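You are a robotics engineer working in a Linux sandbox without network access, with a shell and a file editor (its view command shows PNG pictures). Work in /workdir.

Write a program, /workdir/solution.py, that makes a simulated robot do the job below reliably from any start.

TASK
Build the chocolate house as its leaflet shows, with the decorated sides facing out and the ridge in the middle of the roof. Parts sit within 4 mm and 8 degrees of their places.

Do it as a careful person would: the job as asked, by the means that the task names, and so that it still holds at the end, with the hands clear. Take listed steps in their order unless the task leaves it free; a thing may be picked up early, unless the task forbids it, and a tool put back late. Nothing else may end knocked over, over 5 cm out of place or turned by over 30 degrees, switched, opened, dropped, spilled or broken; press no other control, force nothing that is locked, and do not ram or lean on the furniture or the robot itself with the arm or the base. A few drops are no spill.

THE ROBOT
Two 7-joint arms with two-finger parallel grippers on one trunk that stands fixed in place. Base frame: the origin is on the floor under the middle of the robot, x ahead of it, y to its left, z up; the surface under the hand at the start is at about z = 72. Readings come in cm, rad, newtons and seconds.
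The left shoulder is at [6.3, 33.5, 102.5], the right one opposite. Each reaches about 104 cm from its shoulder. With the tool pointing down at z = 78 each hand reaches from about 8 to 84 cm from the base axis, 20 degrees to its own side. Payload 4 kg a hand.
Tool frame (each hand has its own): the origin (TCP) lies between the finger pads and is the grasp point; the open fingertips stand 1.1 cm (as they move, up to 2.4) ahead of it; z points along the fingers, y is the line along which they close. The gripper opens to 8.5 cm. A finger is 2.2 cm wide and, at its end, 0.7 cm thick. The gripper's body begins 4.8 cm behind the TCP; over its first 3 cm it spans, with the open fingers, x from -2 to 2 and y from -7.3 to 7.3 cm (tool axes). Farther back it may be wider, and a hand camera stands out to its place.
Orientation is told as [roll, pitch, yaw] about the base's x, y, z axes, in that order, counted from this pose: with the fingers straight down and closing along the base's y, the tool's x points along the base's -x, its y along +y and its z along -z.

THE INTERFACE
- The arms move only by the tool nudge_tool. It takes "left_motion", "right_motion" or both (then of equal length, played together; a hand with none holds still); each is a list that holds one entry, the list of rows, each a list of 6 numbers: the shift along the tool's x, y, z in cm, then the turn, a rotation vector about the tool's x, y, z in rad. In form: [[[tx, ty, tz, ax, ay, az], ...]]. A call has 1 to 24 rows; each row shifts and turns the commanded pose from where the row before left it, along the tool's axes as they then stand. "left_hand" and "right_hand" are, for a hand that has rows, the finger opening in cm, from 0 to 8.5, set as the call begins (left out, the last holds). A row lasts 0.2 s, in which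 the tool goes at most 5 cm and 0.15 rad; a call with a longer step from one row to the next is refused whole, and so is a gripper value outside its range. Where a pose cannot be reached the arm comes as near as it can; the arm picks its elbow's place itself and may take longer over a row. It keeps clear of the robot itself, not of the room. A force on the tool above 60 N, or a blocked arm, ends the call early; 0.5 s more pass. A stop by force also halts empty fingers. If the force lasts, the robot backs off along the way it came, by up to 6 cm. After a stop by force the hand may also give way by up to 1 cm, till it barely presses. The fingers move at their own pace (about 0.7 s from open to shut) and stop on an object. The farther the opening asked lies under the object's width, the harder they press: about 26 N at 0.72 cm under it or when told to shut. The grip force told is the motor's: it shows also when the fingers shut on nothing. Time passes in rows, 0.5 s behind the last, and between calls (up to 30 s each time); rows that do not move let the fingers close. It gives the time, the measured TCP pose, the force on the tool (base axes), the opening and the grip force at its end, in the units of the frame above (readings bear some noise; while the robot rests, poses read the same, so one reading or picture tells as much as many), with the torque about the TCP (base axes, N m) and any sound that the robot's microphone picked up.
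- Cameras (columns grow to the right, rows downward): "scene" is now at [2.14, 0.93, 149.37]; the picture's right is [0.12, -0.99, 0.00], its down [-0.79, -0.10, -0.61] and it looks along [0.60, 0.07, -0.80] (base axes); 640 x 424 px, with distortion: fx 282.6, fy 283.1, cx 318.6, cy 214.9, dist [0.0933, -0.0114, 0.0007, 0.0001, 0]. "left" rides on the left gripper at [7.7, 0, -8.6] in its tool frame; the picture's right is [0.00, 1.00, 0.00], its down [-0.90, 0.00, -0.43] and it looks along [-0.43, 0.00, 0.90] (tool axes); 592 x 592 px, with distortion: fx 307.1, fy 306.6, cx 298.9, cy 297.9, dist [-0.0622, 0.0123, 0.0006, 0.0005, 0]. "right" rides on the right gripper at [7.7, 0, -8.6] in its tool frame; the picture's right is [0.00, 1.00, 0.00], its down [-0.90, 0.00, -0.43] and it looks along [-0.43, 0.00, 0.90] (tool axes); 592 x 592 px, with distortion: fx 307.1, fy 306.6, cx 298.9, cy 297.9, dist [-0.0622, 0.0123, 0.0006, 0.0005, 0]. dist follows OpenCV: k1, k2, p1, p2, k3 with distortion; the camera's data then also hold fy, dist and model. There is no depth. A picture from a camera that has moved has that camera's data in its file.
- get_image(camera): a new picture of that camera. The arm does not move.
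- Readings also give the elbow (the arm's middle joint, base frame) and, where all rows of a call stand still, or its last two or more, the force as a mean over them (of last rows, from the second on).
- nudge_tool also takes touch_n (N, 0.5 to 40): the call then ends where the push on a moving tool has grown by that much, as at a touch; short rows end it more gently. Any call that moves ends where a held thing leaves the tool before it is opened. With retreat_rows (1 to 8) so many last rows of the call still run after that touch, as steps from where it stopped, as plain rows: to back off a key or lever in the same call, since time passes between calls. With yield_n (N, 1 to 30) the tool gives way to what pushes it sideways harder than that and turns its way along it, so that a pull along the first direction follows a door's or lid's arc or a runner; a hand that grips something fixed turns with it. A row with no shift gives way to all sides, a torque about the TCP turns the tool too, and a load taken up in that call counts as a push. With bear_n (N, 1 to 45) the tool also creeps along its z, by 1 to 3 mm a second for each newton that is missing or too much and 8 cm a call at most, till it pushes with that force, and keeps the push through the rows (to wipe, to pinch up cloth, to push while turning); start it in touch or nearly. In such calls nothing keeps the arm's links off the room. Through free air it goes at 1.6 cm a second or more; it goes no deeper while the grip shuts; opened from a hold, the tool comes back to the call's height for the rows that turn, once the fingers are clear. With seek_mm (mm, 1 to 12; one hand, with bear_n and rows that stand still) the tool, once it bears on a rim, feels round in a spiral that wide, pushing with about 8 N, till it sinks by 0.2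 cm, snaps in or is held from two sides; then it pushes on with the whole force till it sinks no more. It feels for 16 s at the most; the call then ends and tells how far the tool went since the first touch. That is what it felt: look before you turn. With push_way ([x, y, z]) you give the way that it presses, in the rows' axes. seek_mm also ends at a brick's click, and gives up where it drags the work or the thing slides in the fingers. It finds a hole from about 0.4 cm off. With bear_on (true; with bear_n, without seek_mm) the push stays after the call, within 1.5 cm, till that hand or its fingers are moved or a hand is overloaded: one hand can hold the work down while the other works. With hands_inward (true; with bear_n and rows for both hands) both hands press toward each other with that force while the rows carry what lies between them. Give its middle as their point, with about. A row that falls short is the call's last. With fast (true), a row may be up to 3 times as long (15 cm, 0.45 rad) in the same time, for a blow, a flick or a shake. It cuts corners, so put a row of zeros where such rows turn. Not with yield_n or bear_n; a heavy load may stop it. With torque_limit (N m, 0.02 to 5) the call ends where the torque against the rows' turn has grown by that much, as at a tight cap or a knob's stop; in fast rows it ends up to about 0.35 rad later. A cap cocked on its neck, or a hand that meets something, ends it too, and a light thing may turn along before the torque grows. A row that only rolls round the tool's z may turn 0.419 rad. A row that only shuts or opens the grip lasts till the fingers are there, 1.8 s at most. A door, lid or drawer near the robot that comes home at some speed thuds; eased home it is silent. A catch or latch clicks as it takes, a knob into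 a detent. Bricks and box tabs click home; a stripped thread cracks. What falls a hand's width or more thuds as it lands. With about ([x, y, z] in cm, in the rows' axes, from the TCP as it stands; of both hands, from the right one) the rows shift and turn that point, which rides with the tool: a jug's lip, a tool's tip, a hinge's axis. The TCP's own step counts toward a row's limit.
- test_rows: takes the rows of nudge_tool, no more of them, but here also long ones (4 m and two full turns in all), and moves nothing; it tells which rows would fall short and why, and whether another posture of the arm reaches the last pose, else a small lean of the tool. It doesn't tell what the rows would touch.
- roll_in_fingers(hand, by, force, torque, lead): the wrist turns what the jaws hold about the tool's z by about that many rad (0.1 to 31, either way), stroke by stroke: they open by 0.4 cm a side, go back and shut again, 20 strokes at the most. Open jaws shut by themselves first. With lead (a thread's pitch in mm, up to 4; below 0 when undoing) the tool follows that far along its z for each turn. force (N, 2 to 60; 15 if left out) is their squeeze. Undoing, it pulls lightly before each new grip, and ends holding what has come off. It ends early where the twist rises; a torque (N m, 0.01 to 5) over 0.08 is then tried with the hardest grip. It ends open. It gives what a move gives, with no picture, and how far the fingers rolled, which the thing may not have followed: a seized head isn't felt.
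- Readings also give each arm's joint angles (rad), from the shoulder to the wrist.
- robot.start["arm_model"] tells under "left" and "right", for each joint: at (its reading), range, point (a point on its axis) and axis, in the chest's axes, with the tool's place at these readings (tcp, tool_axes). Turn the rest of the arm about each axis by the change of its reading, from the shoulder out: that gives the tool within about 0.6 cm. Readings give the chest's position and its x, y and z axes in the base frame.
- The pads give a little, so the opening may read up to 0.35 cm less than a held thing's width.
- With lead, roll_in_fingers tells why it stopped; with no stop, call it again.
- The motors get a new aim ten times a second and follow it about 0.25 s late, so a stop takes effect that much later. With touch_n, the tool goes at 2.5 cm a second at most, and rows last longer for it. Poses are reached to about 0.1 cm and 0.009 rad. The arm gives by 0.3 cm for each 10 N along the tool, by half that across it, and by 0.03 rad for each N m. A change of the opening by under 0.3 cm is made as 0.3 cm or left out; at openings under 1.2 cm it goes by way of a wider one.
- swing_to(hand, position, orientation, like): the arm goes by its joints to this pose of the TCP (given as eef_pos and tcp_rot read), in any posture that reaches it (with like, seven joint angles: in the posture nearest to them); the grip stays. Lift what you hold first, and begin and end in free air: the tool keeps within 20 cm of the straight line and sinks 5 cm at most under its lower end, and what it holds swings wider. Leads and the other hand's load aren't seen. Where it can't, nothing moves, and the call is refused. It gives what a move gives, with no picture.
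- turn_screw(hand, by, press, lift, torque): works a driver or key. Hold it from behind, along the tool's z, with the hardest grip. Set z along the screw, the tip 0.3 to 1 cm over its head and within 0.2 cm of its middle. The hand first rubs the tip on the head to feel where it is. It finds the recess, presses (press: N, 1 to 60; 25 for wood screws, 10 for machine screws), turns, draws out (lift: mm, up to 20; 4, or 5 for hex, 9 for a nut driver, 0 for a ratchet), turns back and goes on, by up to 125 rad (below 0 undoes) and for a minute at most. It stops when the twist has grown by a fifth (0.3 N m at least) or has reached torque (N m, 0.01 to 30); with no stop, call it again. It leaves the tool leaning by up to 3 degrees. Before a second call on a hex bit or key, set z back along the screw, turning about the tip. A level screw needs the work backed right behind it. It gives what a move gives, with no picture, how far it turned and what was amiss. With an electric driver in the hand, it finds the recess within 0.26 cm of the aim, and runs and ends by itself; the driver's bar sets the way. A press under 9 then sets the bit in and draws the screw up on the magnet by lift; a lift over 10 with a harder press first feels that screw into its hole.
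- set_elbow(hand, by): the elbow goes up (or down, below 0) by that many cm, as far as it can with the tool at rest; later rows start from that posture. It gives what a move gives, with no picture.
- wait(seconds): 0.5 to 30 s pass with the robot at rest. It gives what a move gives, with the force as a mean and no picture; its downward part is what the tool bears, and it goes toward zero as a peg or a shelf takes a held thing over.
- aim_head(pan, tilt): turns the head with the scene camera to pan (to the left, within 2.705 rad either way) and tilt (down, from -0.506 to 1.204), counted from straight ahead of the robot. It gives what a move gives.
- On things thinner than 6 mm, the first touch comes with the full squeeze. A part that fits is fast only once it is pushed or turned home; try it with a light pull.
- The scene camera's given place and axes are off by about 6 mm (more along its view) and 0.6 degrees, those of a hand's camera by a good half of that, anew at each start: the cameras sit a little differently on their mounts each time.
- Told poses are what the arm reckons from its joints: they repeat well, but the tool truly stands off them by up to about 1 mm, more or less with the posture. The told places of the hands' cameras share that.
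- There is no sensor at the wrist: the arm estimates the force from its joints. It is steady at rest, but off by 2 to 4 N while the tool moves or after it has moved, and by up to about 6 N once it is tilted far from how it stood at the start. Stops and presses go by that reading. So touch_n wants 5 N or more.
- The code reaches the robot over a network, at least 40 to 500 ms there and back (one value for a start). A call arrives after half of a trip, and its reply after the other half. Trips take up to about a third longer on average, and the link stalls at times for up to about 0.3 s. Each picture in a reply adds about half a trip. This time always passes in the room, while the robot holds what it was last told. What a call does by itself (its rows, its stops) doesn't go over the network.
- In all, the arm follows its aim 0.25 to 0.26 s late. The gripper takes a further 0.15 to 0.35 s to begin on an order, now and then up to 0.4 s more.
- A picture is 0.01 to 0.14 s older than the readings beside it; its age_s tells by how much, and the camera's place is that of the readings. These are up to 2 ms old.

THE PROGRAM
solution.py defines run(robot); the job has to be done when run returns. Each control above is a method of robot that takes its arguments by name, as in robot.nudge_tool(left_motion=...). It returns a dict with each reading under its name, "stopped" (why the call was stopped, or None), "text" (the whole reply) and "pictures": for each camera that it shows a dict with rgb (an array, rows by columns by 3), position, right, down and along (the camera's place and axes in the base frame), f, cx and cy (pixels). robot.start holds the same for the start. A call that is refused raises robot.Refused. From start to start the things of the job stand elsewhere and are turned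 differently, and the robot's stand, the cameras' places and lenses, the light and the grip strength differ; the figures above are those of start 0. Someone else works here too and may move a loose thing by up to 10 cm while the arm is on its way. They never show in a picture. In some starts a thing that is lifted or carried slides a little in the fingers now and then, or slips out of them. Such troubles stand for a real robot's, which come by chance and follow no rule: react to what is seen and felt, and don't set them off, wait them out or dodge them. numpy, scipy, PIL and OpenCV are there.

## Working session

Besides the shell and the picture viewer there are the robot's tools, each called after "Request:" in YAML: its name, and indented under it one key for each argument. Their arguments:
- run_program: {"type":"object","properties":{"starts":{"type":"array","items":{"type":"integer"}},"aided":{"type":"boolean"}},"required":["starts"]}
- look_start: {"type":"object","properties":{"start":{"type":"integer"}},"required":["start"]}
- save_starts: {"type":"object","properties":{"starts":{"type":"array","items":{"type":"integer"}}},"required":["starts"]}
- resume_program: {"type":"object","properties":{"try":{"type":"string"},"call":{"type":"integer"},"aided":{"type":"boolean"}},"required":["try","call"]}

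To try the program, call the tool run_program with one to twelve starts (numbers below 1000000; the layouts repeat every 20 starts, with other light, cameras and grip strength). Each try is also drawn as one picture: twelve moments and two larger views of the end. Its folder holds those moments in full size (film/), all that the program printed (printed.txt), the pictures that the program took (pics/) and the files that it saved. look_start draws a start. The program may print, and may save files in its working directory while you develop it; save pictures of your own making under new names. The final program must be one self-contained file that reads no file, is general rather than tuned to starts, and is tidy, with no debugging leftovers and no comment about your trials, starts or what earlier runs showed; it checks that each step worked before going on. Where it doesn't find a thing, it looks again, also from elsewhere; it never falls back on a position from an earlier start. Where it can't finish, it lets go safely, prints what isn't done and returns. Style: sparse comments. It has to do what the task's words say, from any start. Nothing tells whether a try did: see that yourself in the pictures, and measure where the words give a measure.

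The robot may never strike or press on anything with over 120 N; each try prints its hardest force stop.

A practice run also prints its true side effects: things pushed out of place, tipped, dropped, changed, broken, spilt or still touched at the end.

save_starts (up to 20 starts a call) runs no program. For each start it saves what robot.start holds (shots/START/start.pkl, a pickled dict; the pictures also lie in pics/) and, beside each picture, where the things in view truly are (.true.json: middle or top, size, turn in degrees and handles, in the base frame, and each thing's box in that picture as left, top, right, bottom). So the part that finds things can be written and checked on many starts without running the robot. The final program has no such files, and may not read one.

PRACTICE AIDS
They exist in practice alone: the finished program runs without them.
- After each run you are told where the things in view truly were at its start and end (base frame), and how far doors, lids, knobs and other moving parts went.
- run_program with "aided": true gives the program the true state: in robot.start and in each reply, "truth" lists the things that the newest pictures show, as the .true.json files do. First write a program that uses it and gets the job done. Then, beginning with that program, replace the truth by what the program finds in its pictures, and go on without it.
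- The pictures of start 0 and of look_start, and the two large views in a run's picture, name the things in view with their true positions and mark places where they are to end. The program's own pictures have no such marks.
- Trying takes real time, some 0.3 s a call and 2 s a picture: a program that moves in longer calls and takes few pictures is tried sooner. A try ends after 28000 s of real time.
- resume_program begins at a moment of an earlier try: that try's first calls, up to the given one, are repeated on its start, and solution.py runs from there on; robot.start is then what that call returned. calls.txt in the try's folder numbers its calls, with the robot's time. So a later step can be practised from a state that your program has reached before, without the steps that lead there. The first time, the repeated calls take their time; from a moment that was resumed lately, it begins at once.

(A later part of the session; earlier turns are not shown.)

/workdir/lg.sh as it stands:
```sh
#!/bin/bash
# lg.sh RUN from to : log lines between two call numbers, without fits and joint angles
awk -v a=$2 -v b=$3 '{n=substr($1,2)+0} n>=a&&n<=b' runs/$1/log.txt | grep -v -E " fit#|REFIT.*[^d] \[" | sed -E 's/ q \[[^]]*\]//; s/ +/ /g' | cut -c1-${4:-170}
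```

```bash
cd /workdir && ./lg.sh 009_start17 240 440 400 | grep -E "stopped|HOLD|DONE|nudge l [67] " | sed -E 's/ err \[[^]]*\] [0-9.]+//; s/HOLD#[0-9]+ \[[^]]*\] \[[^]]*\]//; s/stopped in row (.).*/STOP\1/' | awk '/TRUE/&&!/DONE/{h=$0;next}{print $0, "<<", h}' | sed -E 's/\[[0-9]+ [0-9]+s\] +TRUE off//; s/nudge l//' | cut -c1-170; grep -m1 "stopped" runs/009_start17/log.txt | cut -c200-; sed -n 286,290p runs/009_start17/calls.txt | cut -c1-400
```

```text
[256 483s]  7 [49.51 6.03 77.48] d [-0.05 0.01 -1.27] w 3.49 F [0.2, 2.2, 1.8] STOP6 <<  [ 0.01 -0.08 -0.03] yaw -15.0/-9 tilt 0/0
[261 490s]  6 [49.51 6.13 76.89] d [-0. 0. -1.16] w 3.49 F [0.9, 0.6, 0.4]  <<  [ 0.03 -0.09 0.02] yaw -16.0/-10 tilt 0/0
[265 496s]  6 [49.46 6.14 80.43] d [-0.04 -0.01 3.5 ] w 4.96 F [0.4, 0.8, -0.2]  <<  [-0.02 -0.01 -0. ] yaw -11.0/-4 tilt 1/0
[267 496s] DONE tree TRUE off [-0.02 -0.05 0.07] yaw -10.0/-9 tilt 0/0 <<  [-0.02 -0.01 -0. ] yaw -11.0/-4 tilt 1/0
[288 547s]  7 [ 46.77 -10.78 77.46] d [-0.06 -0.07 -1.27] w 3.49 F [1.0, -0.7, 0.9] STOP6 <<  [ 0.03 -0.07 -0.06] yaw 178.0/171 tilt 0/0
[293 554s]  7 [ 46.77 -10.9 77.59] d [ 0.07 -0.06 -1.21] w 3.49 F [0.8, 1.0, 1.9] STOP5 <<  [ 0.04 -0.07 0.02] yaw 178.0/171 tilt 1/0
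[297 560s]  6 [ 46.83 -10.82 78.05] d [ 0.03 -0.12 0.08] w 3.49 F [-0.1, 0.9, 0.4]  <<  [-0.01 -0.01 -0.06] yaw -178.0/175 tilt 1/0
[304 568s]  6 [ 46.78 -10.8 77.41] d [ 0.04 -0.01 -1.14] w 3.49 F [0.4, 4.1, 2.7] STOP5 <<  [ 0.06 -0.03 -0.04] yaw 172.0/165 tilt 1/0
[315 584s]  7 [ 46.87 -10.78 77.52] d [-0.02 0.02 -1.21] w 3.49 F [0.4, 1.2, 1.3] STOP6 <<  [ 0.08 -0.04 -0.06] yaw -172.0/-179 tilt 1/0
[326 599s]  7 [ 46.74 -10.75 77.43] d [ 0.03 -0.03 -1.21] w 3.49 F [0.7, 0.8, 0.0] STOP7 <<  [-0. -0.05 0. ] yaw 168.0/161 tilt 2/0
[337 615s]  7 [ 46.86 -10.74 77.56] d [ 0.01 -0.01 -1.29] w 3.49 F [-0.1, 0.3, 2.0] STOP6 <<  [ 0. -0.13 -0.02] yaw -167.0/-174 tilt 1/0
[348 632s]  7 [ 46.68 -10.83 77.58] d [ 0.07 -0.02 -1.22] w 3.49 F [0.1, 1.6, 1.4] STOP6 <<  [-0.01 -0.04 -0.09] yaw 162.0/155 tilt 1/1
[356 644s]  7 [ 46.82 -10.75 77.47] d [-0.03 -0.09 -1.26] w 3.49 F [1.1, 1.2, 1.9] STOP6 <<  [-0. -0.08 -0.05] yaw 177.0/170 tilt 2/0
[361 650s]  7 [ 46.68 -10.73 77.59] d [ 0. -0.07 -1.3 ] w 3.49 F [1.2, 1.0, 2.5] STOP6 <<  [-0.04 -0.12 -0.02] yaw 178.0/171 tilt 2/0
[366 656s]  6 [ 46.97 -10.86 77.61] d [-0.05 -0. -1.17] w 3.49 F [0.5, 1.7, 1.1] STOP6 <<  [ 0.05 -0.11 -0.03] yaw 177.0/171 tilt 1/0
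[371 662s]  7 [ 46.76 -10.96 77.59] d [ 0.01 -0.01 -1.27] w 3.49 F [1.5, 1.0, 1.9] STOP6 <<  [ 0.02 -0.09 -0.1 ] yaw 178.0/171 tilt 2/1
[376 669s]  7 [ 46.81 -10.6 77.6 ] d [ 0. -0.08 -1.23] w 3.49 F [0.4, 0.2, 1.0] STOP5 <<  [ 0.03 -0.1 0.05] yaw 178.0/171 tilt 1/0
[381 675s]  7 [ 46.8 -10.77 77.46] d [ 0.09 0.02 -1.2 ] w 3.49 F [2.3, -0.1, 1.2] STOP6 <<  [ 0.04 -0.1 0.04] yaw 177.0/170 tilt 2/1
[386 682s]  7 [ 46.52 -10.73 77.61] d [-0.04 -0.07 -1.22] w 3.49 F [0.6, 1.2, 1.8] STOP6 <<  [ 0.05 -0.11 0.06] yaw 177.0/170 tilt 1/0
[394 692s]  7 [ 47.14 -10.89 77.58] d [-0.05 -0.01 -1.29] w 3.49 F [1.0, 1.6, 2.2] STOP6 <<  [-0.01 -0.11 -0.02] yaw 178.0/171 tilt 1/0
[407 712s]  7 [ 46.79 -10.77 77.44] d [ 0.03 -0.02 -1.38] w 3.49 F [1.2, 0.5, 1.5] STOP6 <<  [ 0.05 -0.01 -0.02] yaw 178.0/171 tilt 1/0
[412 720s]  7 [ 46.83 -10.74 77.48] d [-0. -0.09 -1.22] w 3.49 F [-0.1, 1.1, 1.9] STOP6 <<  [ 0.04 -0.13 -0.07] yaw 178.0/170 tilt 1/0
[416 725s]  6 [ 46.77 -10.81 78.03] d [-0.04 -0.01 0.02] w 3.49 F [1.7, 0.7, 0.3]  <<  [ 0.05 -0.02 -0.1 ] yaw -177.0/176 tilt 1/0
[423 734s]  7 [ 46.75 -10.76 76.76] d [ 0.02 0.03 -1.26] w 3.49 F [3.6, 1.6, 1.2]  <<  [ 0.08 -0.02 -0.1 ] yaw 173.0/166 tilt 1/0
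[427 741s]  6 [ 46.68 -10.76 80.32] d [0.01 0.08 3.5 ] w 4.96 F [0.4, 0.7, 0.7]  <<  [ 0.06 0.05 -0.02] yaw 172.0/165 tilt 1/0
[429 741s] DONE tree TRUE off [ 0.06 -0.05 0.06] yaw 172.0/171 tilt 0/0 <<  [ 0.06 0.05 -0.02] yaw 172.0/165 tilt 1/0
 force on the tool changed by as much as was asked; the commanded pose now li
286 542.3 s get_image
287 545.1 s nudge_tool
288 547.1 s nudge_tool
289 548.3 s nudge_tool
290 548.5 s get_image
```

```bash
cd /workdir && wc -l src/*.py && cat src/a_geom.py
```

```text
  367 src/a_geom.py
  318 src/b_vision.py
  131 src/c_arm.py
  276 src/d_plan.py
  556 src/e_build.py
  110 src/z_dev.py
 1758 total
"""Builds the chocolate house: finds the parts by fitting their models to the camera pictures,
plans a grip and a way for each, and sets it into its place. Lengths are in cm."""
from collections import Counter
from contextlib import suppress
from copy import copy
from functools import lru_cache
from itertools import islice, product

import cv2
import numpy as np
from numpy.linalg import inv, norm
from scipy.linalg import eigh
from scipy.ndimage import gaussian_filter, gaussian_filter1d
from scipy.optimize import least_squares
from scipy.spatial import ConvexHull
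from scipy.spatial.transform import Rotation as Rot

TABLE_Z = 72.0
TAB, SHOULDER = 0.8, 0.13
X, Y, Z = np.eye(3)
DOWN = np.diag([-1.0, 1.0, -1.0])


class Trouble(Exception):
    """A step did not work and has to be tried anew."""


class Stuck(Exception):
    """The job cannot be finished."""


# ---------------------------------------------------------------- poses

def shift(x=0.0, y=0.0, z=0.0):
    T = np.eye(4)
    T[:3, 3] = x, y, z
    return T


def frame(R, p=(0, 0, 0)):
    T = shift(*p)
    T[:3, :3] = R
    return T


def turn(axis, degrees):
    return frame(Rot.from_euler(axis, degrees, degrees=True).as_matrix())


def spot(x, y, yaw=0.0, z=0.0):
    return shift(x, y, z) @ turn("z", yaw)


def twist(v):
    return frame(cv2.Rodrigues(np.array(v[3:], float))[0], v[:3])


def untwist(T):
    return np.r_[T[:3, 3], Rot.from_matrix(T[:3, :3]).as_rotvec()]


def apply(T, P):
    return np.asarray(P, float) @ T[:3, :3].T + T[:3, 3]


def undone(poses):
    U = np.zeros_like(poses) + np.eye(4)
    U[..., :3, :3] = poses[..., :3, :3].swapaxes(-1, -2)
    U[..., :3, 3:] = -U[..., :3, :3] @ poses[..., :3, 3:]
    return U


def spread_over(poses, P):
    """The points as they lie at each of the poses."""
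    return (P @ poses[:, :3, :3].transpose(0, 2, 1) + poses[:, None, :3, 3]).reshape(-1, 3)


def apart(A, B):
    """Distance and angle (degrees) between two poses."""
    v = untwist(inv(A) @ B)
    return norm(v[:3]), np.degrees(norm(v[3:]))


def near(A, B, distance, degrees):
    return all(np.less(apart(A, B), (distance, degrees)))


def unit(V):
    return V / (norm(V, axis=-1, keepdims=True) + 1e-12)


def raised(T, height):
    return shift(z=height) @ T


def between(A, B, count):
    """So many poses on the straight way from A to B, with B as the last."""
    v = untwist(inv(A) @ B)
    return np.array([A @ twist(v * k / count) for k in range(1, count + 1)])


# ---------------------------------------------------------------- models

TABLE, DARK, MILK, BASE, SLOT, GOLD, WOOD, CREAM, GREEN, PINK, WINDOW, PAPER, ROBOT, UNKNOWN = range(14)


class Shape:
    """A union of convex solids, each given as (material, corner points)."""

    def __init__(self, solids, spacing=0.4):
        planes, points, tangents = [], [], []
        for _, V in solids:
            V = np.asarray(V, float)
            hull = ConvexHull(V)
            faces = hull.equations[np.unique(hull.equations.round(4) + 0.0, axis=0, return_index=True)[1]]
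            planes.append(faces)
            V = V[hull.vertices]
            on = abs(V @ faces[:, :3].T + faces[:, 3]) < 1e-4
            for i, j in zip(*np.nonzero(np.triu(on.astype(int) @ on.T >= 2, 1))):
                length = norm(V[j] - V[i])
                if length > 0.25:
                    n = max(1, round(length / spacing))
                    points.append(V[i] + ((np.arange(n) + 0.5) / n)[:, None] * (V[j] - V[i]))
                    tangents.append(np.tile((V[j] - V[i]) / length, (n, 1)))
        self.hulls = [(faces, np.min(V, 0), np.max(V, 0)) for faces, (_, V) in zip(planes, solids)]
        self.materials = np.array([m for m, _ in solids])
        self.planes = np.vstack(planes)
        self.owner = np.repeat(np.arange(len(planes)), [len(p) for p in planes])
        self.starts = np.searchsorted(self.owner, np.arange(len(planes)))
        self.points, self.tangents = np.vstack(points), np.vstack(tangents)
        self.corners = np.vstack([V for _, V in solids])
        self.skin = np.vstack([self.corners, self.points[::2]])
        self.low, self.high = self.corners.min(0), self.corners.max(0)
        self.centre = (self.low + self.high) / 2
        self.radius = norm(self.corners - self.centre, axis=1).max()

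    def cast(self, origin, rays):
        """Depth, material and normal where each ray first meets the shape."""
        along = rays @ self.planes[:, :3].T
        along[along == 0] = 1e-12
        t = -(self.planes[:, :3] @ origin + self.planes[:, 3]) / along
        entering = np.where(along < 0, t, -np.inf)
        enter = np.maximum.reduceat(entering, self.starts, axis=1)
        leave = np.minimum.reduceat(np.where(along > 0, t, np.inf), self.starts, axis=1)
        enter[(enter > leave) | (enter < 0.5)] = np.inf
        solid = enter.argmin(1)
        face = np.where(self.owner == solid[:, None], entering, -np.inf).argmax(1)
        return enter.min(1), self.materials[solid], self.planes[face, :3]

    def distance(self, P, limit):
        """A lower bound of the least distance of the points from the shape, up to limit."""
        P = P[((P > self.low - limit) & (P < self.high + limit)).all(1)]
        for planes, low, high in self.hulls if len(P) else []:
            boxed = np.maximum(low - P, P - high).max(1)
            near = boxed < limit
            if near.any():
                limit = min(limit, np.maximum(boxed[near], (P[near] @ planes[:, :3].T + planes[:, 3]).max(1)).min())
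        return limit


def box(material, xs, ys, zs):
    return material, list(product(xs, ys, zs))


def sheet(material, outline, ys=(-0.3, 0.3)):
    return material, [(x, y, z) for x, z in outline for y in ys]


def mirrored(outline):
    return outline + [(-x, z) for x, z in outline]


def lathe(material, profile, sides=16, x=0.0, y=0.0, squash=1.0):
    angles = np.arange(sides) * 2 * np.pi / sides
    return material, [(x + r * np.cos(a), y + squash * r * np.sin(a), z) for r, z in profile for a in angles]


def slot(x, y, length, width=0.7):
    return box(SLOT, (x - length / 2, x + length / 2), (y - width / 2, y + width / 2), (-0.01, 0.003))


def tab(material, length):
    return material, [(x * (length / 2 - cut), y * (0.3 - cut), z) for x, y in product((-1, 1), repeat=2)
                      for cut, z in ((0.15, -TAB), (0, -0.66), (0, SHOULDER))]


def heart(material, tip, size):
    return sheet(material, [(x * size, tip + z * size) for x, z in mirrored([(1, 1.35), (1, 1.65), (0.6, 1.95)]) + [(0, 0)]],
                 (-0.33, -0.29))


def windows(x, half, zs):
    return [box(WINDOW, (s * x - half, s * x + half), (-0.33, -0.29), zs) for s in (-1, 1)]


# A board's origin is the middle of its top. A part's origin is the middle of the line on which it
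# stands; its decorated side faces -y.
HOUSE_Y, APEX, EAVE = 2.0, 9.6, 4.95
SHAPES = {
    "base": Shape(
        [box(BASE, (-10.3, 10.3), (-8.3, 8.3), (-1.3, 0)), box(GOLD, (-11.3, 11.3), (-9.3, 9.3), (-1.6, -1.3)),
         slot(0, 6.7, 6.1), slot(0, -2.7, 6.1), slot(0, -3.85, 2.1)]
        + [s for k in (-1, 1) for s in (slot(k * 4.2, 2, 0.7, 5.5), slot(k * 8.2, -2.6, 1.3, 1.3),
                                        slot(k * 5.2, -6.9, 4.1))]
        + [lathe(CREAM, [(0.8, 0), (0.8, 0.06)], 12, x, y, 0.67) for x, y in ((0.3, -5), (-0.3, -6.2), (0.3, -7.4))]),
    "wall holder": Shape([box(WOOD, (-6.5, 6.5), (-13, 13), (-1.6, 0)), slot(0, 10.5, 6.1), slot(0, 3.5, 6.1),
                          slot(0, -3.5, 5.5), slot(0, -10.5, 5.5)]),
    "roof holder": Shape([box(WOOD, (-7.5, 7.5), (-14, 14), (-1.6, 0)), slot(0, 11, 12.1), slot(0, 4.5, 12.1),
                          slot(4.8, -1.4, 2.1), slot(-3.2, -1.4, 4.1), slot(-3.2, -6.6, 4.1),
                          slot(5.2, -8.5, 1.3, 1.3), slot(-2.5, -12.2, 1.3, 1.3)]),
    "wall": Shape([sheet(DARK, mirrored([(4.3, SHOULDER), (4.3, 4.9)])), tab(DARK, 5.4)] + windows(2.1, 1.2, (1.42, 3.56))),
    "gable": Shape(
        [sheet(DARK, mirrored([(4.5, SHOULDER), (4.5, 5.1)]) + [(0, APEX)]), tab(DARK, 6.0), heart(PINK, 5.35, 1.08)]
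        + [sheet(DARK, [(k * x, z) for x, z in outline]) for k in (-1, 1) for outline in (
            [(4.5, 3.0), (5.35, 4.25), (4.5, 5.1)], [(5.35, 4.25), (5.85, 4.75), (5.45, 5.15), (EAVE, APEX - EAVE)])]
        + windows(3.0, 0.8, (1.57, 3.73))),
    "door": Shape([sheet(PINK, mirrored([(1.4, SHOULDER)] + [(1.4 * np.cos(a), 2.87 + 1.4 * np.sin(a))
                                                             for a in np.radians([0, 20, 40, 60, 80])])),
                   tab(PINK, 2.0), heart(CREAM, 2.55, 0.56)], 0.3),
    "roof slab": Shape([(MILK, [(k * x, y, z) for k in (-1, 1) for x, y, z in (
        (5.85, -0.3, -0.63), (5.85, -0.3, 5.95), (6, -0.15, -TAB), (6, -0.15, 6.1), (6, 0.15, -TAB), (6, 0.3, -0.65), (6, 0.3, 6.1))])]
                       + [(MILK, [(k * x, y, z) for x, y in ((3.87, 0.3), (4.35, 0.3), (4.0, 0.8), (3.87, 0.8))
                                  for z in (0.3, 4.4)]) for k in (-1, 1)]),
    "ridge": Shape([sheet(CREAM, [(0, 1.55), (0, 2.02), (k * 1.94, 0.08), (k * 1.9, 0), (k * 1.55, 0)], (-6, 6))
                    for k in (-1, 1)]
                   + [sheet(DARK, [(0, 1.9), (k, 1.0), (k, 4.1), (0, 4.1)], (-1, 1)) for k in (-1, 1)]
                   + [box(CREAM, (-1.12, 1.12), (-1.12, 1.12), (4.1, 4.4))]),
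    "tree": Shape([(DARK, [(x * r, y * r, z) for x, y in product((-1, 1), repeat=2)
                           for r, z in ((0.45, -TAB), (0.6, -0.6), (0.6, 0.8))]),
                   lathe(GREEN, [(1.8, 0.7), (1.8, 1.55), (1.25, 2.6)]),
                   lathe(GREEN, [(1.45, 2.6), (1.45, 3.4), (0.8, 4.55)]),
                   lathe(GREEN, [(1.05, 4.55), (1.05, 5.12), (0.1, 6.5)])], 0.3),
    "fence": Shape([sheet(CREAM, mirrored([(3.1, SHOULDER), (3.1, 0.84)])), tab(CREAM, 4.0),
                    box(CREAM, (-2.6, 2.6), (-0.2, 0.2), (1.55, 1.9))]
                   + [sheet(CREAM, [(x + u, z) for u, z in mirrored([(0.45, 0.84), (0.45, 2.5)]) + [(0, 3.0)]])
                      for x in (-2.6, -1.3, 0, 1.3, 2.6)]),
    "leaflet": Shape([(PAPER, [(x, y, z) for x in (-21, 21) for y, z in ((-9.65, 0), (-0.1, 26.5), (9.65, 0))])], 1.0),
}
STOCK = {
    "wall holder": [("wall", 0, -10.5), ("wall", 0, -3.5), ("gable", 0, 3.5), ("gable", 0, 10.5)],
    "roof holder": [("roof slab", 0, 4.5), ("roof slab", 0, 11), ("door", 4.8, -1.4), ("fence", -3.2, -1.4),
                    ("fence", -3.2, -6.6), ("tree", 5.2, -8.5), ("tree", -2.5, -12.2)],
}
TAB_LENGTH = {"wall": 5.4, "gable": 6.0, "roof slab": 12.0, "door": 2.0, "fence": 4.0}
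SYMMETRY = {"tree": (0, 90, 180, 270), "fence": (0, 180), "ridge": (0, 180)}

# The steps of the leaflet, with the places of the parts on the base.
ON_ROOF = shift(0, -EAVE, APEX - EAVE) @ turn("x", -45) @ shift(0, -0.3, TAB)
STEPS = [
    ("wall", [spot(4.2, HOUSE_Y, 90), spot(-4.2, HOUSE_Y, -90)]),
    ("gable", [spot(0, 6.7, 180), spot(0, -2.7)]),
    ("door", [spot(0, -3.85)]),
    ("roof slab", [spot(0, HOUSE_Y, yaw) @ ON_ROOF for yaw in (90, -90)]),
    ("ridge", [spot(0, HOUSE_Y, 0, APEX + 0.6 * np.sqrt(2) - 1.5)]),
    ("tree", [spot(8.2, -2.6), spot(-8.2, -2.6)]),
    ("fence", [spot(5.2, -6.9), spot(-5.2, -6.9)]),
]
PLACES = [(name, T) for name, poses in STEPS for T in poses]


def propped(degrees):
    """A slab turned up from the roof by so much, with its lower edge still in the gables' hooks."""
    return shift(0, 0.3, 0.6 * np.sin(np.radians(degrees)) - TAB) @ turn("x", degrees) @ shift(0, -0.3, TAB)


def lying(name):
    """The ways in which a thing can lie on a flat top, with its middle over the origin."""
    shape = SHAPES[name]
    turns = {"tree": [turn("x", 101)], "ridge": [turn("y", a) for a in (0, 101, 180)]}.get(
        name, [turn("x", 90), turn("x", -90)] if name in TAB_LENGTH else [np.eye(4)])
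    return [shift(*-apply(T, shape.centre)[:2], -apply(T, shape.corners)[:, 2].min()) @ T for T in turns]


def fingertip(opening):
    """How far the fingertips stand ahead of the TCP."""
    return np.sqrt(5.715 ** 2 - (opening / 2 - 0.49) ** 2) - 3.2


@lru_cache(maxsize=None)
def gripper(opening):
    y, z = opening / 2, fingertip(opening)
    elbow = (6.0 + 0.08 * opening, -5.4 - 0.26 * opening)
    links = [
        (1.1, [(y, z), (y + 0.7, z), (y, z - 3.75), (y + 0.7, z - 3.75)]),
        (0.75, [(y + 0.7, z - 0.6), (y + 1.3, z - 0.7), (y + 0.7, z - 3.9), (y + 1.5, z - 3.9)]),
        (1.6, [(y + 0.1, z - 3.95), (y + 1.9, z - 3.95), (y + 3.2, z - 5.0), (y + 2.6, z - 6.0), (y + 0.1, z - 5.3)]),
        (1.95, [(y + 0.1, z - 5.0), (y + 1.5, z - 5.0), (0.6, -7.7), (2.0, -8.3)]),
        (1.9, [(y + 2.0, z - 5.6), (y + 3.2, z - 5.0), (elbow[0] + 0.6, elbow[1]), (elbow[0], elbow[1] - 1.0),
               (elbow[0] - 0.8, elbow[1])]),
        (0.6, [(3.0, -8.0), (3.0, -9.5), (elbow[0], elbow[1] - 0.8), (elbow[0] - 1.2, elbow[1] + 1.0)])]
    solids = [(ROBOT, [(x, k * v, w) for x in (-half, half) for v, w in outline]) for half, outline in links for k in (-1, 1)]
    solids += [lathe(ROBOT, [(2.2, -6.4), (3.9, -8.0), (3.9, -14.5)], 10, squash=1.1),
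               box(ROBOT, (-2.0, 2.0), (-2.6, 2.6), (-8.0, -5.2)),
               box(ROBOT, (-6.3, -3.0), (-1.6, 1.6), (-11.5, -6.3)),
               sheet(ROBOT, [(6.2, -9.3), (9.2, -7.9), (10.7, -11.0), (7.6, -12.4), (3.7, -12.6)], (-1.6, 1.6)),
               lathe(ROBOT, [(4.6, -14.5), (4.6, -35.0)], 8),
               box(ROBOT, (0, 8.0), (-5.0, 5.0), (-19.0, -14.0))]
    return Shape(solids, 0.6)


class Thing:
    """Something with a pose relative to what carries it."""

    def __init__(self, name, local, parent=None, shape=None, berth=0.0):
        self.name, self.local, self.parent = name, local, parent
        self.shape = shape or SHAPES.get(name)
        self.berth, self.lost = berth, False

    @property
    def pose(self):
        return self.local if self.parent is None else self.parent.pose @ self.local

    def set_down(self, pose):
        """The thing lies at the pose from now on, on a spot of the table of its own."""
        self.parent = Thing("spot", spot(*apply(pose, self.shape.centre)[:2], z=TABLE_Z))
        self.local = inv(self.parent.local) @ pose

    @property
    def loose(self):
        return self.root.name == "spot"

    @property
    def root(self):
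        return self if self.parent is None else self.parent.root

    @property
    def middle(self):
        return apply(self.pose, self.shape.centre)

    def rides_on(self, other):
        return self is other or (self.parent is not None and self.parent.rides_on(other))


def trace(bodies, origin, rays):
    """What each ray meets among the (shape, pose) bodies: index, depth, material and normal."""
    depth = np.where(rays[:, 2] < -0.02, (TABLE_Z - origin[2]) / np.minimum(rays[:, 2], -0.02), 1e4)
    material = np.where(depth < 1e4, TABLE, UNKNOWN)
    index, normal = np.full(len(rays), -1), np.tile(Z, (len(rays), 1))
    for k, (shape, T) in enumerate(bodies):
        to = apply(T, shape.centre) - origin
        near = np.nonzero(to @ to - np.maximum(rays @ to, 0) ** 2 < shape.radius ** 2)[0]
        for i in np.array_split(near, len(near) // 4000 + 1) if len(near) else []:
            t, m, n = shape.cast(apply(inv(T), origin), rays[i] @ T[:3, :3])
            hit = t < depth[i]
            i = i[hit]
            depth[i], material[i], index[i], normal[i] = t[hit], m[hit], k, n[hit] @ T[:3, :3].T
    return index, depth, material, normal


def gap(a, poses, b, B, limit):
    """The least clearance, up to limit, between shape a at any of the poses and shape b at pose B."""
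    T = inv(B) @ np.reshape(poses, (-1, 4, 4))
    centres = spread_over(T, a.centre[None])
    T = T[norm(centres - centres.clip(b.low, b.high), axis=1) < a.radius + limit]
    if not len(T):
        return limit
    return min(b.distance(spread_over(T, a.skin), limit), a.distance(spread_over(undone(T), b.skin), limit))


def clearance(bodies, obstacles, limit):
    """The least clearance, up to limit, of the (shape, poses) bodies from the table and the obstacles."""
    for shape, poses in bodies:
        limit = min(limit, spread_over(np.reshape(poses, (-1, 4, 4)), shape.corners)[:, 2].min() - TABLE_Z)
        for thing in obstacles:
            if limit > 0:
                limit = gap(shape, poses, thing.shape, thing.pose, limit + thing.berth) - thing.berth
    return limit
```

```bash
cd /workdir && cat src/c_arm.py src/d_plan.py
```

```text
# ---------------------------------------------------------------- arms

def limb(a, b, radius):
    ball = unit(np.array([v for v in product((-1, 0, 1), repeat=3) if np.abs(v).sum() in (1, 3)], float)) * radius
    return Shape([(ROBOT, np.vstack([a + ball, b + ball]))], 2.0)


class Arm:
    EASY = np.array([0, 0.5, 0, 1.5, 0, 1.0, 0])
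    PARKED = np.array([-0.45, 0.1, 0, 1.75, 0, 1.29, 0])

    def __init__(self, robot, side):
        self.robot, self.side, self.other = robot, side, None
        start, model = robot.start, robot.start["arm_model"][side]
        chest = frame(np.array(start["chest axes"]).T, start["chest position"])
        self.zero, self.limits = np.array(model["at"]), np.array(model["range"])
        self.points, self.axes = apply(chest, model["point"]), unit(np.array(model["axis"]) @ chest[:3, :3].T)
        self.screws = np.zeros((7, 4, 4))
        self.screws[:, :3, :3] = np.cross(np.eye(3), self.axes[:, None])
        self.screws[:, :3, 3] = np.cross(self.points, self.axes)
        self.tool = chest @ frame(Rot.from_matrix(np.array(model["tool_axes"]).T).as_matrix(), model["tcp"])
        self.links = [Thing("limb", np.eye(4), shape=limb(self.points[k], self.points[k + 2], 6.8), berth=1.0)
                      for k in (1, 3)]
        self.outward, self.parked = np.sign(self.points[1, 1]), self.forward(self.PARKED[None])[0][0]
        self.hand = Thing("hand", np.eye(4), berth=2.0)
        self.mount = Thing("mount", np.eye(4))
        self.held = self.grip = None
        self.calibrated = False
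        self.read(start)
        self.lens = Picture(start["pictures"][side])
        self.camera = inv(self.pose) @ self.lens.told

    @property
    def pose(self):
        return self.hand.local

    def read(self, reply):
        turned, position, self.width, joints = (reply[f"{self.side}_{key}"] for key in (
            "tcp_rot", "eef_pos", "width", "joint angles"))
        self.hand.local = frame(Rot.from_euler("xyz", turned).as_matrix() @ DOWN, position)
        self.hand.shape = gripper(round(float(np.clip(self.width, 0, 8.5)), 1))
        self.joints = np.array(joints)
        for link, M in zip(self.links, self.forward(self.joints[None])[1][0, [2, 4]]):
            link.local = M

    def forward(self, q):
        """The tool's pose at each set of joint angles, and how the links have moved."""
        angle = (q - self.zero)[..., None, None]
        M = np.eye(4) + np.sin(angle) * self.screws + (1 - np.cos(angle)) * (self.screws @ self.screws)
        for j in range(1, 7):
            M[:, j] = M[:, j - 1] @ M[:, j]
        return M[:, 6] @ self.tool, M

    def solve(self, poses, like=None):
        """Joint angles for each pose, and how far they are from their limits (below 0: out of reach)."""
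        poses = np.reshape(poses, (-1, 4, 4))
        q = np.zeros((len(poses), 7)) + (self.EASY if like is None else like)
        low, high = self.limits.T
        free = np.array([0] * 6 + [10.0 if like is None else 0])
        for k in range(40 if like is None else 20):
            T, M = self.forward(q)
            error = np.c_[(poses - T)[:, :3, 3] / 30,
                          Rot.from_matrix(poses[:, :3, :3] @ T[:, :3, :3].transpose(0, 2, 1)).as_rotvec()]
            moving = M @ self.screws @ undone(M)
            Jt = np.concatenate([(moving @ T[:, None, :, 3:])[..., :3, 0] / 30, moving[..., [2, 0, 1], [1, 2, 0]]], 2)
            J = Jt.transpose(0, 2, 1)
            ease = (np.array([0.1, 0.05, 0.5, 0.05, 0.1, 0.1, 0.02]) * (self.EASY - q)
                    + np.maximum(0, low + 0.5 - q) - np.maximum(0, q - high + 0.5)) * (like is None and 3 < k < 32)
            step = ease + (Jt @ np.linalg.solve(J @ Jt + 2e-3 * np.eye(6), error[..., None] - J @ ease[..., None]))[..., 0]
            if like is not None and abs(error).max() < 1e-4:
                break
            q = np.clip(q + step * np.minimum(1, 0.5 / (abs(step).max(1, keepdims=True) + 1e-9)), low - free, high + free)
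            q[:, 6] = (q[:, 6] + np.pi) % (2 * np.pi) - np.pi
        margin = np.minimum(q - low - (0, 0, 0, 0.2, 0, 0, 0), high - q)
        return q, np.where(norm(error, axis=1) < 0.004, margin.min(1), -1.0)

    def bodies(self, poses, q, opening=None, load=None):
        """The arm's shapes with their poses; load is a carried shape with its pose in the tool's frame."""
        poses, M = np.reshape(poses, (-1, 4, 4)), self.forward(np.reshape(q, (-1, 7)))[1]
        bodies = [(self.hand.shape if opening is None else gripper(opening), poses)]
        if load:
            bodies.append((load[0], poses @ load[1]))
        return bodies + [(self.links[0].shape, M[:, 2]), (self.links[1].shape, M[:, 4])]

    @property
    def load(self):
        return self.held and (self.held.shape, inv(self.pose) @ self.held.pose)

    def call(self, control, **arguments):
        """Returns whether the motion ran to its end."""
        reply = getattr(self.robot, control)(**arguments)
        for arm in (self, self.other):
            arm.read(reply)
        for arm in (self, self.other):
            if arm.held and arm.width < 0.25:
                part = arm.let_go()
                part.lost = True
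                raise Trouble(f"the {part.name} slipped out of the fingers")
        return not reply["stopped"]

    def move(self, poses, step=4.0, opening=None, **options):
        """Leads the tool through the poses in rows of at most step cm; returns whether it got there."""
        rows, at = [], self.pose
        for T in np.reshape(poses, (-1, 4, 4)):
            v = untwist(inv(at) @ T)
            count = int(max(norm(v[:3]) / step, norm(v[3:]) / min(0.14, 0.06 * step))) + 1
            rows += [np.r_[Rot.from_rotvec(-v[3:] * k / count).apply(v[:3]), v[3:]] / count for k in range(count)]
            at = T
        if opening is not None:
            options[f"{self.side}_hand"] = opening
        return all(self.call("nudge_tool", **{f"{self.side}_motion": [np.array(rows[k:k + 24]).tolist()]}, **options)
                   for k in range(0, len(rows), 24))

    def swing(self, T, q):
        try:
            return self.call("swing_to", hand=self.side, position=T[:3, 3].tolist(), like=q.tolist(),
                             orientation=Rot.from_matrix(T[:3, :3] @ DOWN).as_euler("xyz").tolist())
        except self.robot.Refused:
            return False

    def set_fingers(self, opening):
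        self.call("nudge_tool", **{f"{self.side}_motion": [[[0.0] * 6] * 4], f"{self.side}_hand": opening})

    def let_go(self):
        part, self.held = self.held, None
        part.set_down(part.pose)
        return part

    def picture(self):
        return Picture(self.robot.get_image(camera=self.side)["pictures"][self.side], self.mount)

# ---------------------------------------------------------------- planning

class Grip:
    """The tool's pose on a part, the width it closes to, and the shift that frees the fingers."""

    def __init__(self, tip, ahead, closing, width, away):
        self.pose = frame(np.array([np.cross(closing, ahead), closing, ahead]).T, tip - fingertip(width) * ahead)
        self.width, self.opening = width, round(min(8.5, width + 1.4), 1)
        self.away = shift(*(away @ self.pose[:3, :3]))
        self.cost = 0.0


# For each part: the axis along which the fingers close, the width there, and the middle of what they press on.
PINCHES = {
    "wall": [(Y, 0.6, (0, 0, 2.0)), (Z, 5.7, (0, 0, 2.05))],
    "gable": [(Y, 0.6, (0, 0, 4.0)), (X, 6.0, (0, 0, -0.4))],
    "door": [(X, 2.8, (0, 0, 2.1))],
    "roof slab": [(Y, 0.6, (0, 0, 2.0)), (Z, 6.9, (0, 0, 2.65))],
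    "ridge": [(X, 2.2, (0, 0, 4.0)), (Y, 2.2, (0, 0, 4.0))],
    "tree": [(X, 3.6, (0, 0, 1.2)), (Y, 3.6, (0, 0, 1.2))],
    "fence": [(X, 6.2, (0, 0, 1.3))],
}


def pad_contact(shape, grip):
    """The area with which the weaker pad lies on the part."""
    tip = fingertip(grip.width)
    pad = np.array(list(product(np.arange(-1, 1.05, 0.1), [0], tip - np.arange(0.1, 3.3, 0.1))))
    areas = []
    for side in (-1, 1):
        P = apply(grip.pose, pad + side * (grip.width / 2 - 0.15) * Y)
        inside = np.maximum.reduceat(P @ shape.planes[:, :3].T + shape.planes[:, 3], shape.starts, axis=1).min(1) < 0
        areas.append(0.01 * inside.sum() * (inside[pad[:, 2] > tip - 1.6].any()))
    return min(areas)


@lru_cache(maxsize=None)
def grips(name):
    shape, found = SHAPES[name], []
    for closing, width, middle in PINCHES[name]:
        first = -Z if closing is not Z else Y
        for degrees in (*range(-180, 180, 15), -8, 8):
            ahead = Rot.from_rotvec(np.radians(degrees) * closing).apply(first).round(9)
            across = np.cross(closing, ahead)
            if width < 1:
                outline = middle - ahead * (20 - shape.cast(middle - 20 * ahead, ahead[None])[0][0])
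                away = 4.0 * Z + abs(ahead[0]) * Z if abs(degrees) <= 45 else -4.5 * ahead
                tips = [outline + 3.0 * ahead] * (abs(degrees) <= 105)
            else:
                away = 3.5 * Z if ahead[2] < -0.95 else -3.5 * ahead
                tips = [middle + a * ahead + b * across for a in (1.3, 0.9, 0.5, 0.2) for b in (0, -0.7, 0.7)]
                if name in TAB_LENGTH and abs(ahead[1]) > 0.4:
                    # For a plate that lies flat: the fingertips' leading corner stops just short of its far face.
                    corner = middle + np.sign(ahead[1]) * (0.22 * Y - 1.1 * np.sign(across[1]) * across)
                    tips += [corner + b * np.cross(closing, Y) for b in (0, -0.4, 0.4, -0.9, 0.9)]
            for tip in tips:
                pair = [Grip(tip, ahead, side * closing, width, away) for side in (-1, 1)]
                area = pad_contact(shape, pair[0])
                if area > 0.17 and gap(gripper(round(width + 0.3, 1)), pair[0].pose, shape, np.eye(4), 0.2) > 0.1:
                    for grip in pair:
                        grip.cost = 0.8 / area + 0.3 * abs((tip - middle) @ across) * (width > 1)
                    found += pair
    return found


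class Seat:
    """A pose on a board in which a part is to be let go, and the pose it then comes to rest in.
    Place is the place in the house that it fills, if any."""

    def __init__(self, board, local, rest, place=None, slotted=True, lead=(0, 0, 0), cost=0.0):
        self.board, self.local, self.rest, self.place = board, local, rest, place
        self.slotted, self.lead, self.cost = slotted, np.array(lead), cost

    @property
    def pose(self):
        return self.board.pose @ self.local

    @property
    def hover(self):
        return raised(self.pose, 1.25 if self.slotted else 0.9)

    @property
    def entry(self):
        return shift(*(self.board.pose[:3, :3] @ self.lead)) @ raised(self.hover, 0.3)


def seats(base, place):
    name, T = PLACES[place]
    if name == "roof slab":
        return [Seat(base, T @ propped(a), T, place, False, cost=a / 40) for a in (0, 10, 21, 27, 33)]
    lead = 0.6 * unit((T[:3, 3] - HOUSE_Y * Y) * (1, 1, 0))
    return [Seat(base, S, S, place, name != "ridge", lead) for S in (T @ turn("z", a) for a in SYMMETRY.get(name, [0]))]


def spare_seats(part, things):
    """The free slots of the holders that take the part, to grip it anew there."""
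    found = []
    for holder in things:
        for name, x, y in STOCK.get(holder.name, []):
            fits = name == part.name or TAB_LENGTH.get(part.name, 99) < TAB_LENGTH.get(name, 0)
            if fits and not any(t.parent is holder and near(t.local, spot(x, y), 2, 360) for t in things):
                found += [Seat(holder, spot(x, y, a), spot(x, y, a), cost=4.0) for a in SYMMETRY.get(part.name, (0, 180))]
    return found


def effort(arm, poses):
    """Joint angles for the tool's poses, and how awkward each is."""
    lean = np.degrees(np.arccos(np.clip(-poses[:, 2, 2], -1, 1)))
    q, margin = np.zeros((len(poses), 7)), np.zeros(len(poses))
    if (lean < 100).any():
        q[lean < 100], margin[lean < 100] = arm.solve(poses[lean < 100])
    cost = (lean / 50) ** 2 + 12 * np.maximum(0, 0.45 - margin) ** 2 + 3 * np.maximum(0, q[:, 0] - 0.6) ** 2
    return q, np.where(margin > 0.05, cost, np.inf)


def squeeze_cost(arm, T, beyond, grip, q, obstacles):
    """What it costs to work at T: the open fingers come or go there, and the tool also passes the poses beyond."""
    way = np.array([T, *between(T, T @ grip.away, 3), *beyond])
    room = clearance([(gripper(grip.width), T), (gripper(grip.opening), way)], obstacles, 0.7)
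    if room < 0.05:
        return np.inf
    joints, margin = arm.solve(way[[0, 3, -1]], q)
    if margin.min() < 0.03 or clearance(arm.bodies(T, joints[0])[-2:], obstacles, 0.7) < 0.5:
        return np.inf
    return 4 * (0.7 - room) ** 2


def cheapest(bounds, extra):
    """The index and total of the least bounds[index] + extra(index), asking for as few extras as it can."""
    best, least = None, np.inf
    for flat in np.argsort(bounds, axis=None):
        index = np.unravel_index(flat, bounds.shape)
        if bounds[index] >= least - 0.1:
            break
        total = bounds[index] + extra(*index)
        if total < least:
            best, least = index, total
    return best, least


def meetings(arm, obstacles):
    """Poses in free air, with joint angles and cost, in which the arm can hold its part out to the other hand."""
    shape, in_hand = arm.load
    turns = Rot.random(500, random_state=0).as_matrix()
    starts = np.array([frame(R, (x, 0, TABLE_Z + 19)) @ shift(*-shape.centre) for R in turns for x in (40, 48)])
    tools = starts @ inv(in_hand)
    inward = -tools[:, 1, 2] * arm.outward
    starts, tools = starts[inward > 0.3], tools[inward > 0.3]
    q, cost = effort(arm, tools)
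    good = (k for k in np.argsort(cost)
            if cost[k] < 4 and clearance(arm.bodies(tools[k], q[k], load=arm.load), obstacles, 3) >= 3)
    return [(starts[k], q[k], cost[k]) for k in islice(good, 60)]


def covered(part, things):
    """Whether something rests on the part."""
    lifted = [raised(part.pose, height) for height in (0.4, 0.8, 1.2)]
    return any(gap(part.shape, lifted, t.shape, t.pose, 0.1) < min(0, gap(part.shape, part.pose, t.shape, t.pose, 0.1)) - 0.15
               for t in things if t.name in PINCHES)


class Plan:
    """A grip with which the arm gets a part from where it is, even the other hand, to one of the seats.
    Without seats, it is a grip to pick the part up."""

    def __init__(self, arm, part, choices, obstacles):
        self.arm, self.part, self.cost, self.watched = arm, part, np.inf, False
        held, giver = arm.held is part, arm.other if arm.other.held is part else None
        others = [t for t in obstacles if t is not part]
        options = [arm.grip] if held else grips(part.name)
        if giver:
            hold = inv(part.pose) @ giver.pose
            options = [g for g in options
                       if gap(gripper(g.opening), [g.pose, g.pose @ g.away], giver.hand.shape, hold, 0.7) >= 0.6]
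            starts = meetings(giver, others)
        elif not held and covered(part, others):
            return
        else:
            # A plate has play in its slot: leaning it there gives the arm some more reach.
            leans = (0, -4, 4, -7, 7) if part.name in ("gable", "roof slab") and part.root.name in STOCK else (0,)
            starts = [(part.pose @ turn("x", lean), lean, abs(lean) / 4) for lean in leans]
        if not options or not starts:
            return
        G = np.array([inv(part.pose) @ arm.pose] if held else [g.pose for g in options])
        _, first, alike = np.unique(G[:, :3, :3].round(3).reshape(-1, 9) + 0.0, True, True, axis=0)

        def efforts(poses):
            q, cost = effort(arm, (np.array(poses)[:, None] @ G[first]).reshape(-1, 4, 4))
            return q.reshape(len(poses), -1, 7)[:, alike.ravel()], cost.reshape(len(poses), -1)[:, alike.ravel()]

        @lru_cache(maxsize=None)
        def picking(k, g):
            T, q = starts[k][0] @ G[g], pick_q[k, g]
            if giver:
                arms = ghosts(giver.bodies(starts[k][0] @ hold, starts[k][1]))
                return squeeze_cost(arm, T, [T @ shift(z=-8)], options[g], q, others + arms)
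            return 0.0 if held else squeeze_cost(arm, T, [raised(T, 1.5)], options[g], q, others)

        @lru_cache(maxsize=None)
        def putting(s, g):
            if not choices:
                return 0.0
            return squeeze_cost(arm, choices[s].pose @ G[g], [choices[s].entry @ G[g]], options[g], put_q[s, g], others)

        pick_q, pick = (arm.joints[None, None], np.zeros((1, 1))) if held else efforts([start[0] for start in starts])
        put_q, put = efforts([seat.pose for seat in choices]) if choices else (pick_q[:1], np.zeros((1, len(G))))
        pick = pick + [g.cost for g in options] + [[start[2]] for start in starts]
        put = put + ([[seat.cost] for seat in choices] or 0) + abs(part.pose[1, 3] - arm.points[1, 1]) / 40

        def extra(k, s, g):
            return picking(k, g) + putting(s, g) if picking(k, g) < np.inf else np.inf

        best, self.cost = cheapest(pick[:, None] + put, extra)
        if best:
            k, s, g = best
            self.grip, self.seat = options[g], choices[s] if choices else None
            self.pick_q, self.put_q = pick_q[k, g], put_q[s, g]
            self.lean, self.meeting = (0, (starts[k][0] @ hold, starts[k][1])) if giver else (starts[k][1], None)


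def ghosts(bodies):
    return [Thing("ghost", poses[0], shape=shape) for shape, poses in bodies]


def exits(arm, T, q, obstacles, berth, opening=None, height=0.0):
    """Poses in free air that the tool gets to in a straight line from T, those nearest to the height first."""
    ahead = np.arctan2(*(arm.points[1] - T[:3, 3])[1::-1])
    sideways = [(0, 0)] + [(r * np.cos(ahead + a), r * np.sin(ahead + a))
                           for r, angles in ((3.5, (0, 1, -1, 2, -2, 3)), (8, (0, 1, -1)), (14, (0,))) for a in angles]
    steps = sorted(((*side, up) for side in sideways for up in (0, 2.5, 5, 8, 11, 15, 20)),
                   key=lambda s: 1.5 * norm(s[:2]) + abs(s[2] - height) + 9 * (s[2] < height))
    ends = np.array([shift(*step) @ T for step in steps])
    needed = min(0.4, clearance(arm.bodies(T, q, opening, arm.load), obstacles, 0.5) - 0.05)
    for end, joints, margin in zip(ends, *arm.solve(ends, q)):
        if margin > 0 and clearance(arm.bodies(end, joints, opening, arm.load), obstacles, berth) >= berth:
            way = between(T, end, int(apart(T, end)[0]) + 1)
            if clearance(arm.bodies(way, [q, joints], opening, arm.load), obstacles, 0.5) >= needed:
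                yield end, joints


def sweep(arm, start, q0, end, q1):
    """The tool's poses, and the joint angles, on the way by the joints from one posture to another."""
    count = int(max(apart(start, end)[0] / 1.9, apart(start, end)[1] / 3.8, abs(q1 - q0).max() / 0.065)) + 1
    share = np.arange(count + 1)[:, None] / count
    q = q0 + share * (q1 - q0)
    T = arm.forward(q)[0]
    a, b = untwist(inv(T[0]) @ start), untwist(inv(T[-1]) @ end)
    return np.array([t @ twist(a + s * (b - a)) for t, s in zip(T, share)]), q


def route(arm, goal, q, obstacles, opening=None):
    """A clear way through free air from near the tool to near the goal, and the posture at its end."""
    berth = 1.5 if arm.held else 2.5
    outs = list(islice(exits(arm, arm.pose, arm.joints, obstacles, berth), 0, 24, 3))
    ins = list(islice(exits(arm, goal, q, obstacles, berth, opening), 0, 24, 3))
    pairs = sorted(product(outs, ins), key=lambda p: apart(arm.pose, p[0][0])[0] + apart(goal, p[1][0])[0])
    stops = np.array([shift(x, y * arm.outward, z) @ arm.pose for y in (15, 30, 0) for z in (0, 12) for x in (0, -12, 12)])
    detours = [[(T, joints)] for T, joints, margin in zip(stops, *arm.solve(stops, arm.joints)) if margin > 0.05]
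    for via, count in [([], 64), ([(arm.parked, arm.PARKED)], 24)] + [(via, 3) for via in detours]:
        for out, into in pairs[:count]:
            stops = [out, *via, into]
            poses, joints = (np.concatenate(a) for a in zip(*[sweep(arm, *a, *b) for a, b in zip(stops, stops[1:])]))
            if clearance(arm.bodies(poses, joints, opening, arm.load), obstacles, berth) >= berth - 0.3:
                return np.array([*poses[:-1:2], poses[-1]]), into[1]
    return None


def viewpoints(arm, target, distances, elevations):
    """Poses of the tool from which its camera sees the target beside the fingers, the easiest first."""
    poses = np.array([shift(*target) @ turn("z", azimuth) @ turn("y", -90 - elevation) @ turn("z", roll)
                      @ shift(z=-distance) @ turn("x", -12) @ inv(arm.camera)
                      for azimuth, elevation, distance, roll in product(
                          range(0, 360, 20), elevations, distances, range(0, 360, 90))])
    q, cost = effort(arm, poses)
    return [(poses[k], q[k], cost[k]) for k in np.argsort(cost) if cost[k] < np.inf]
```

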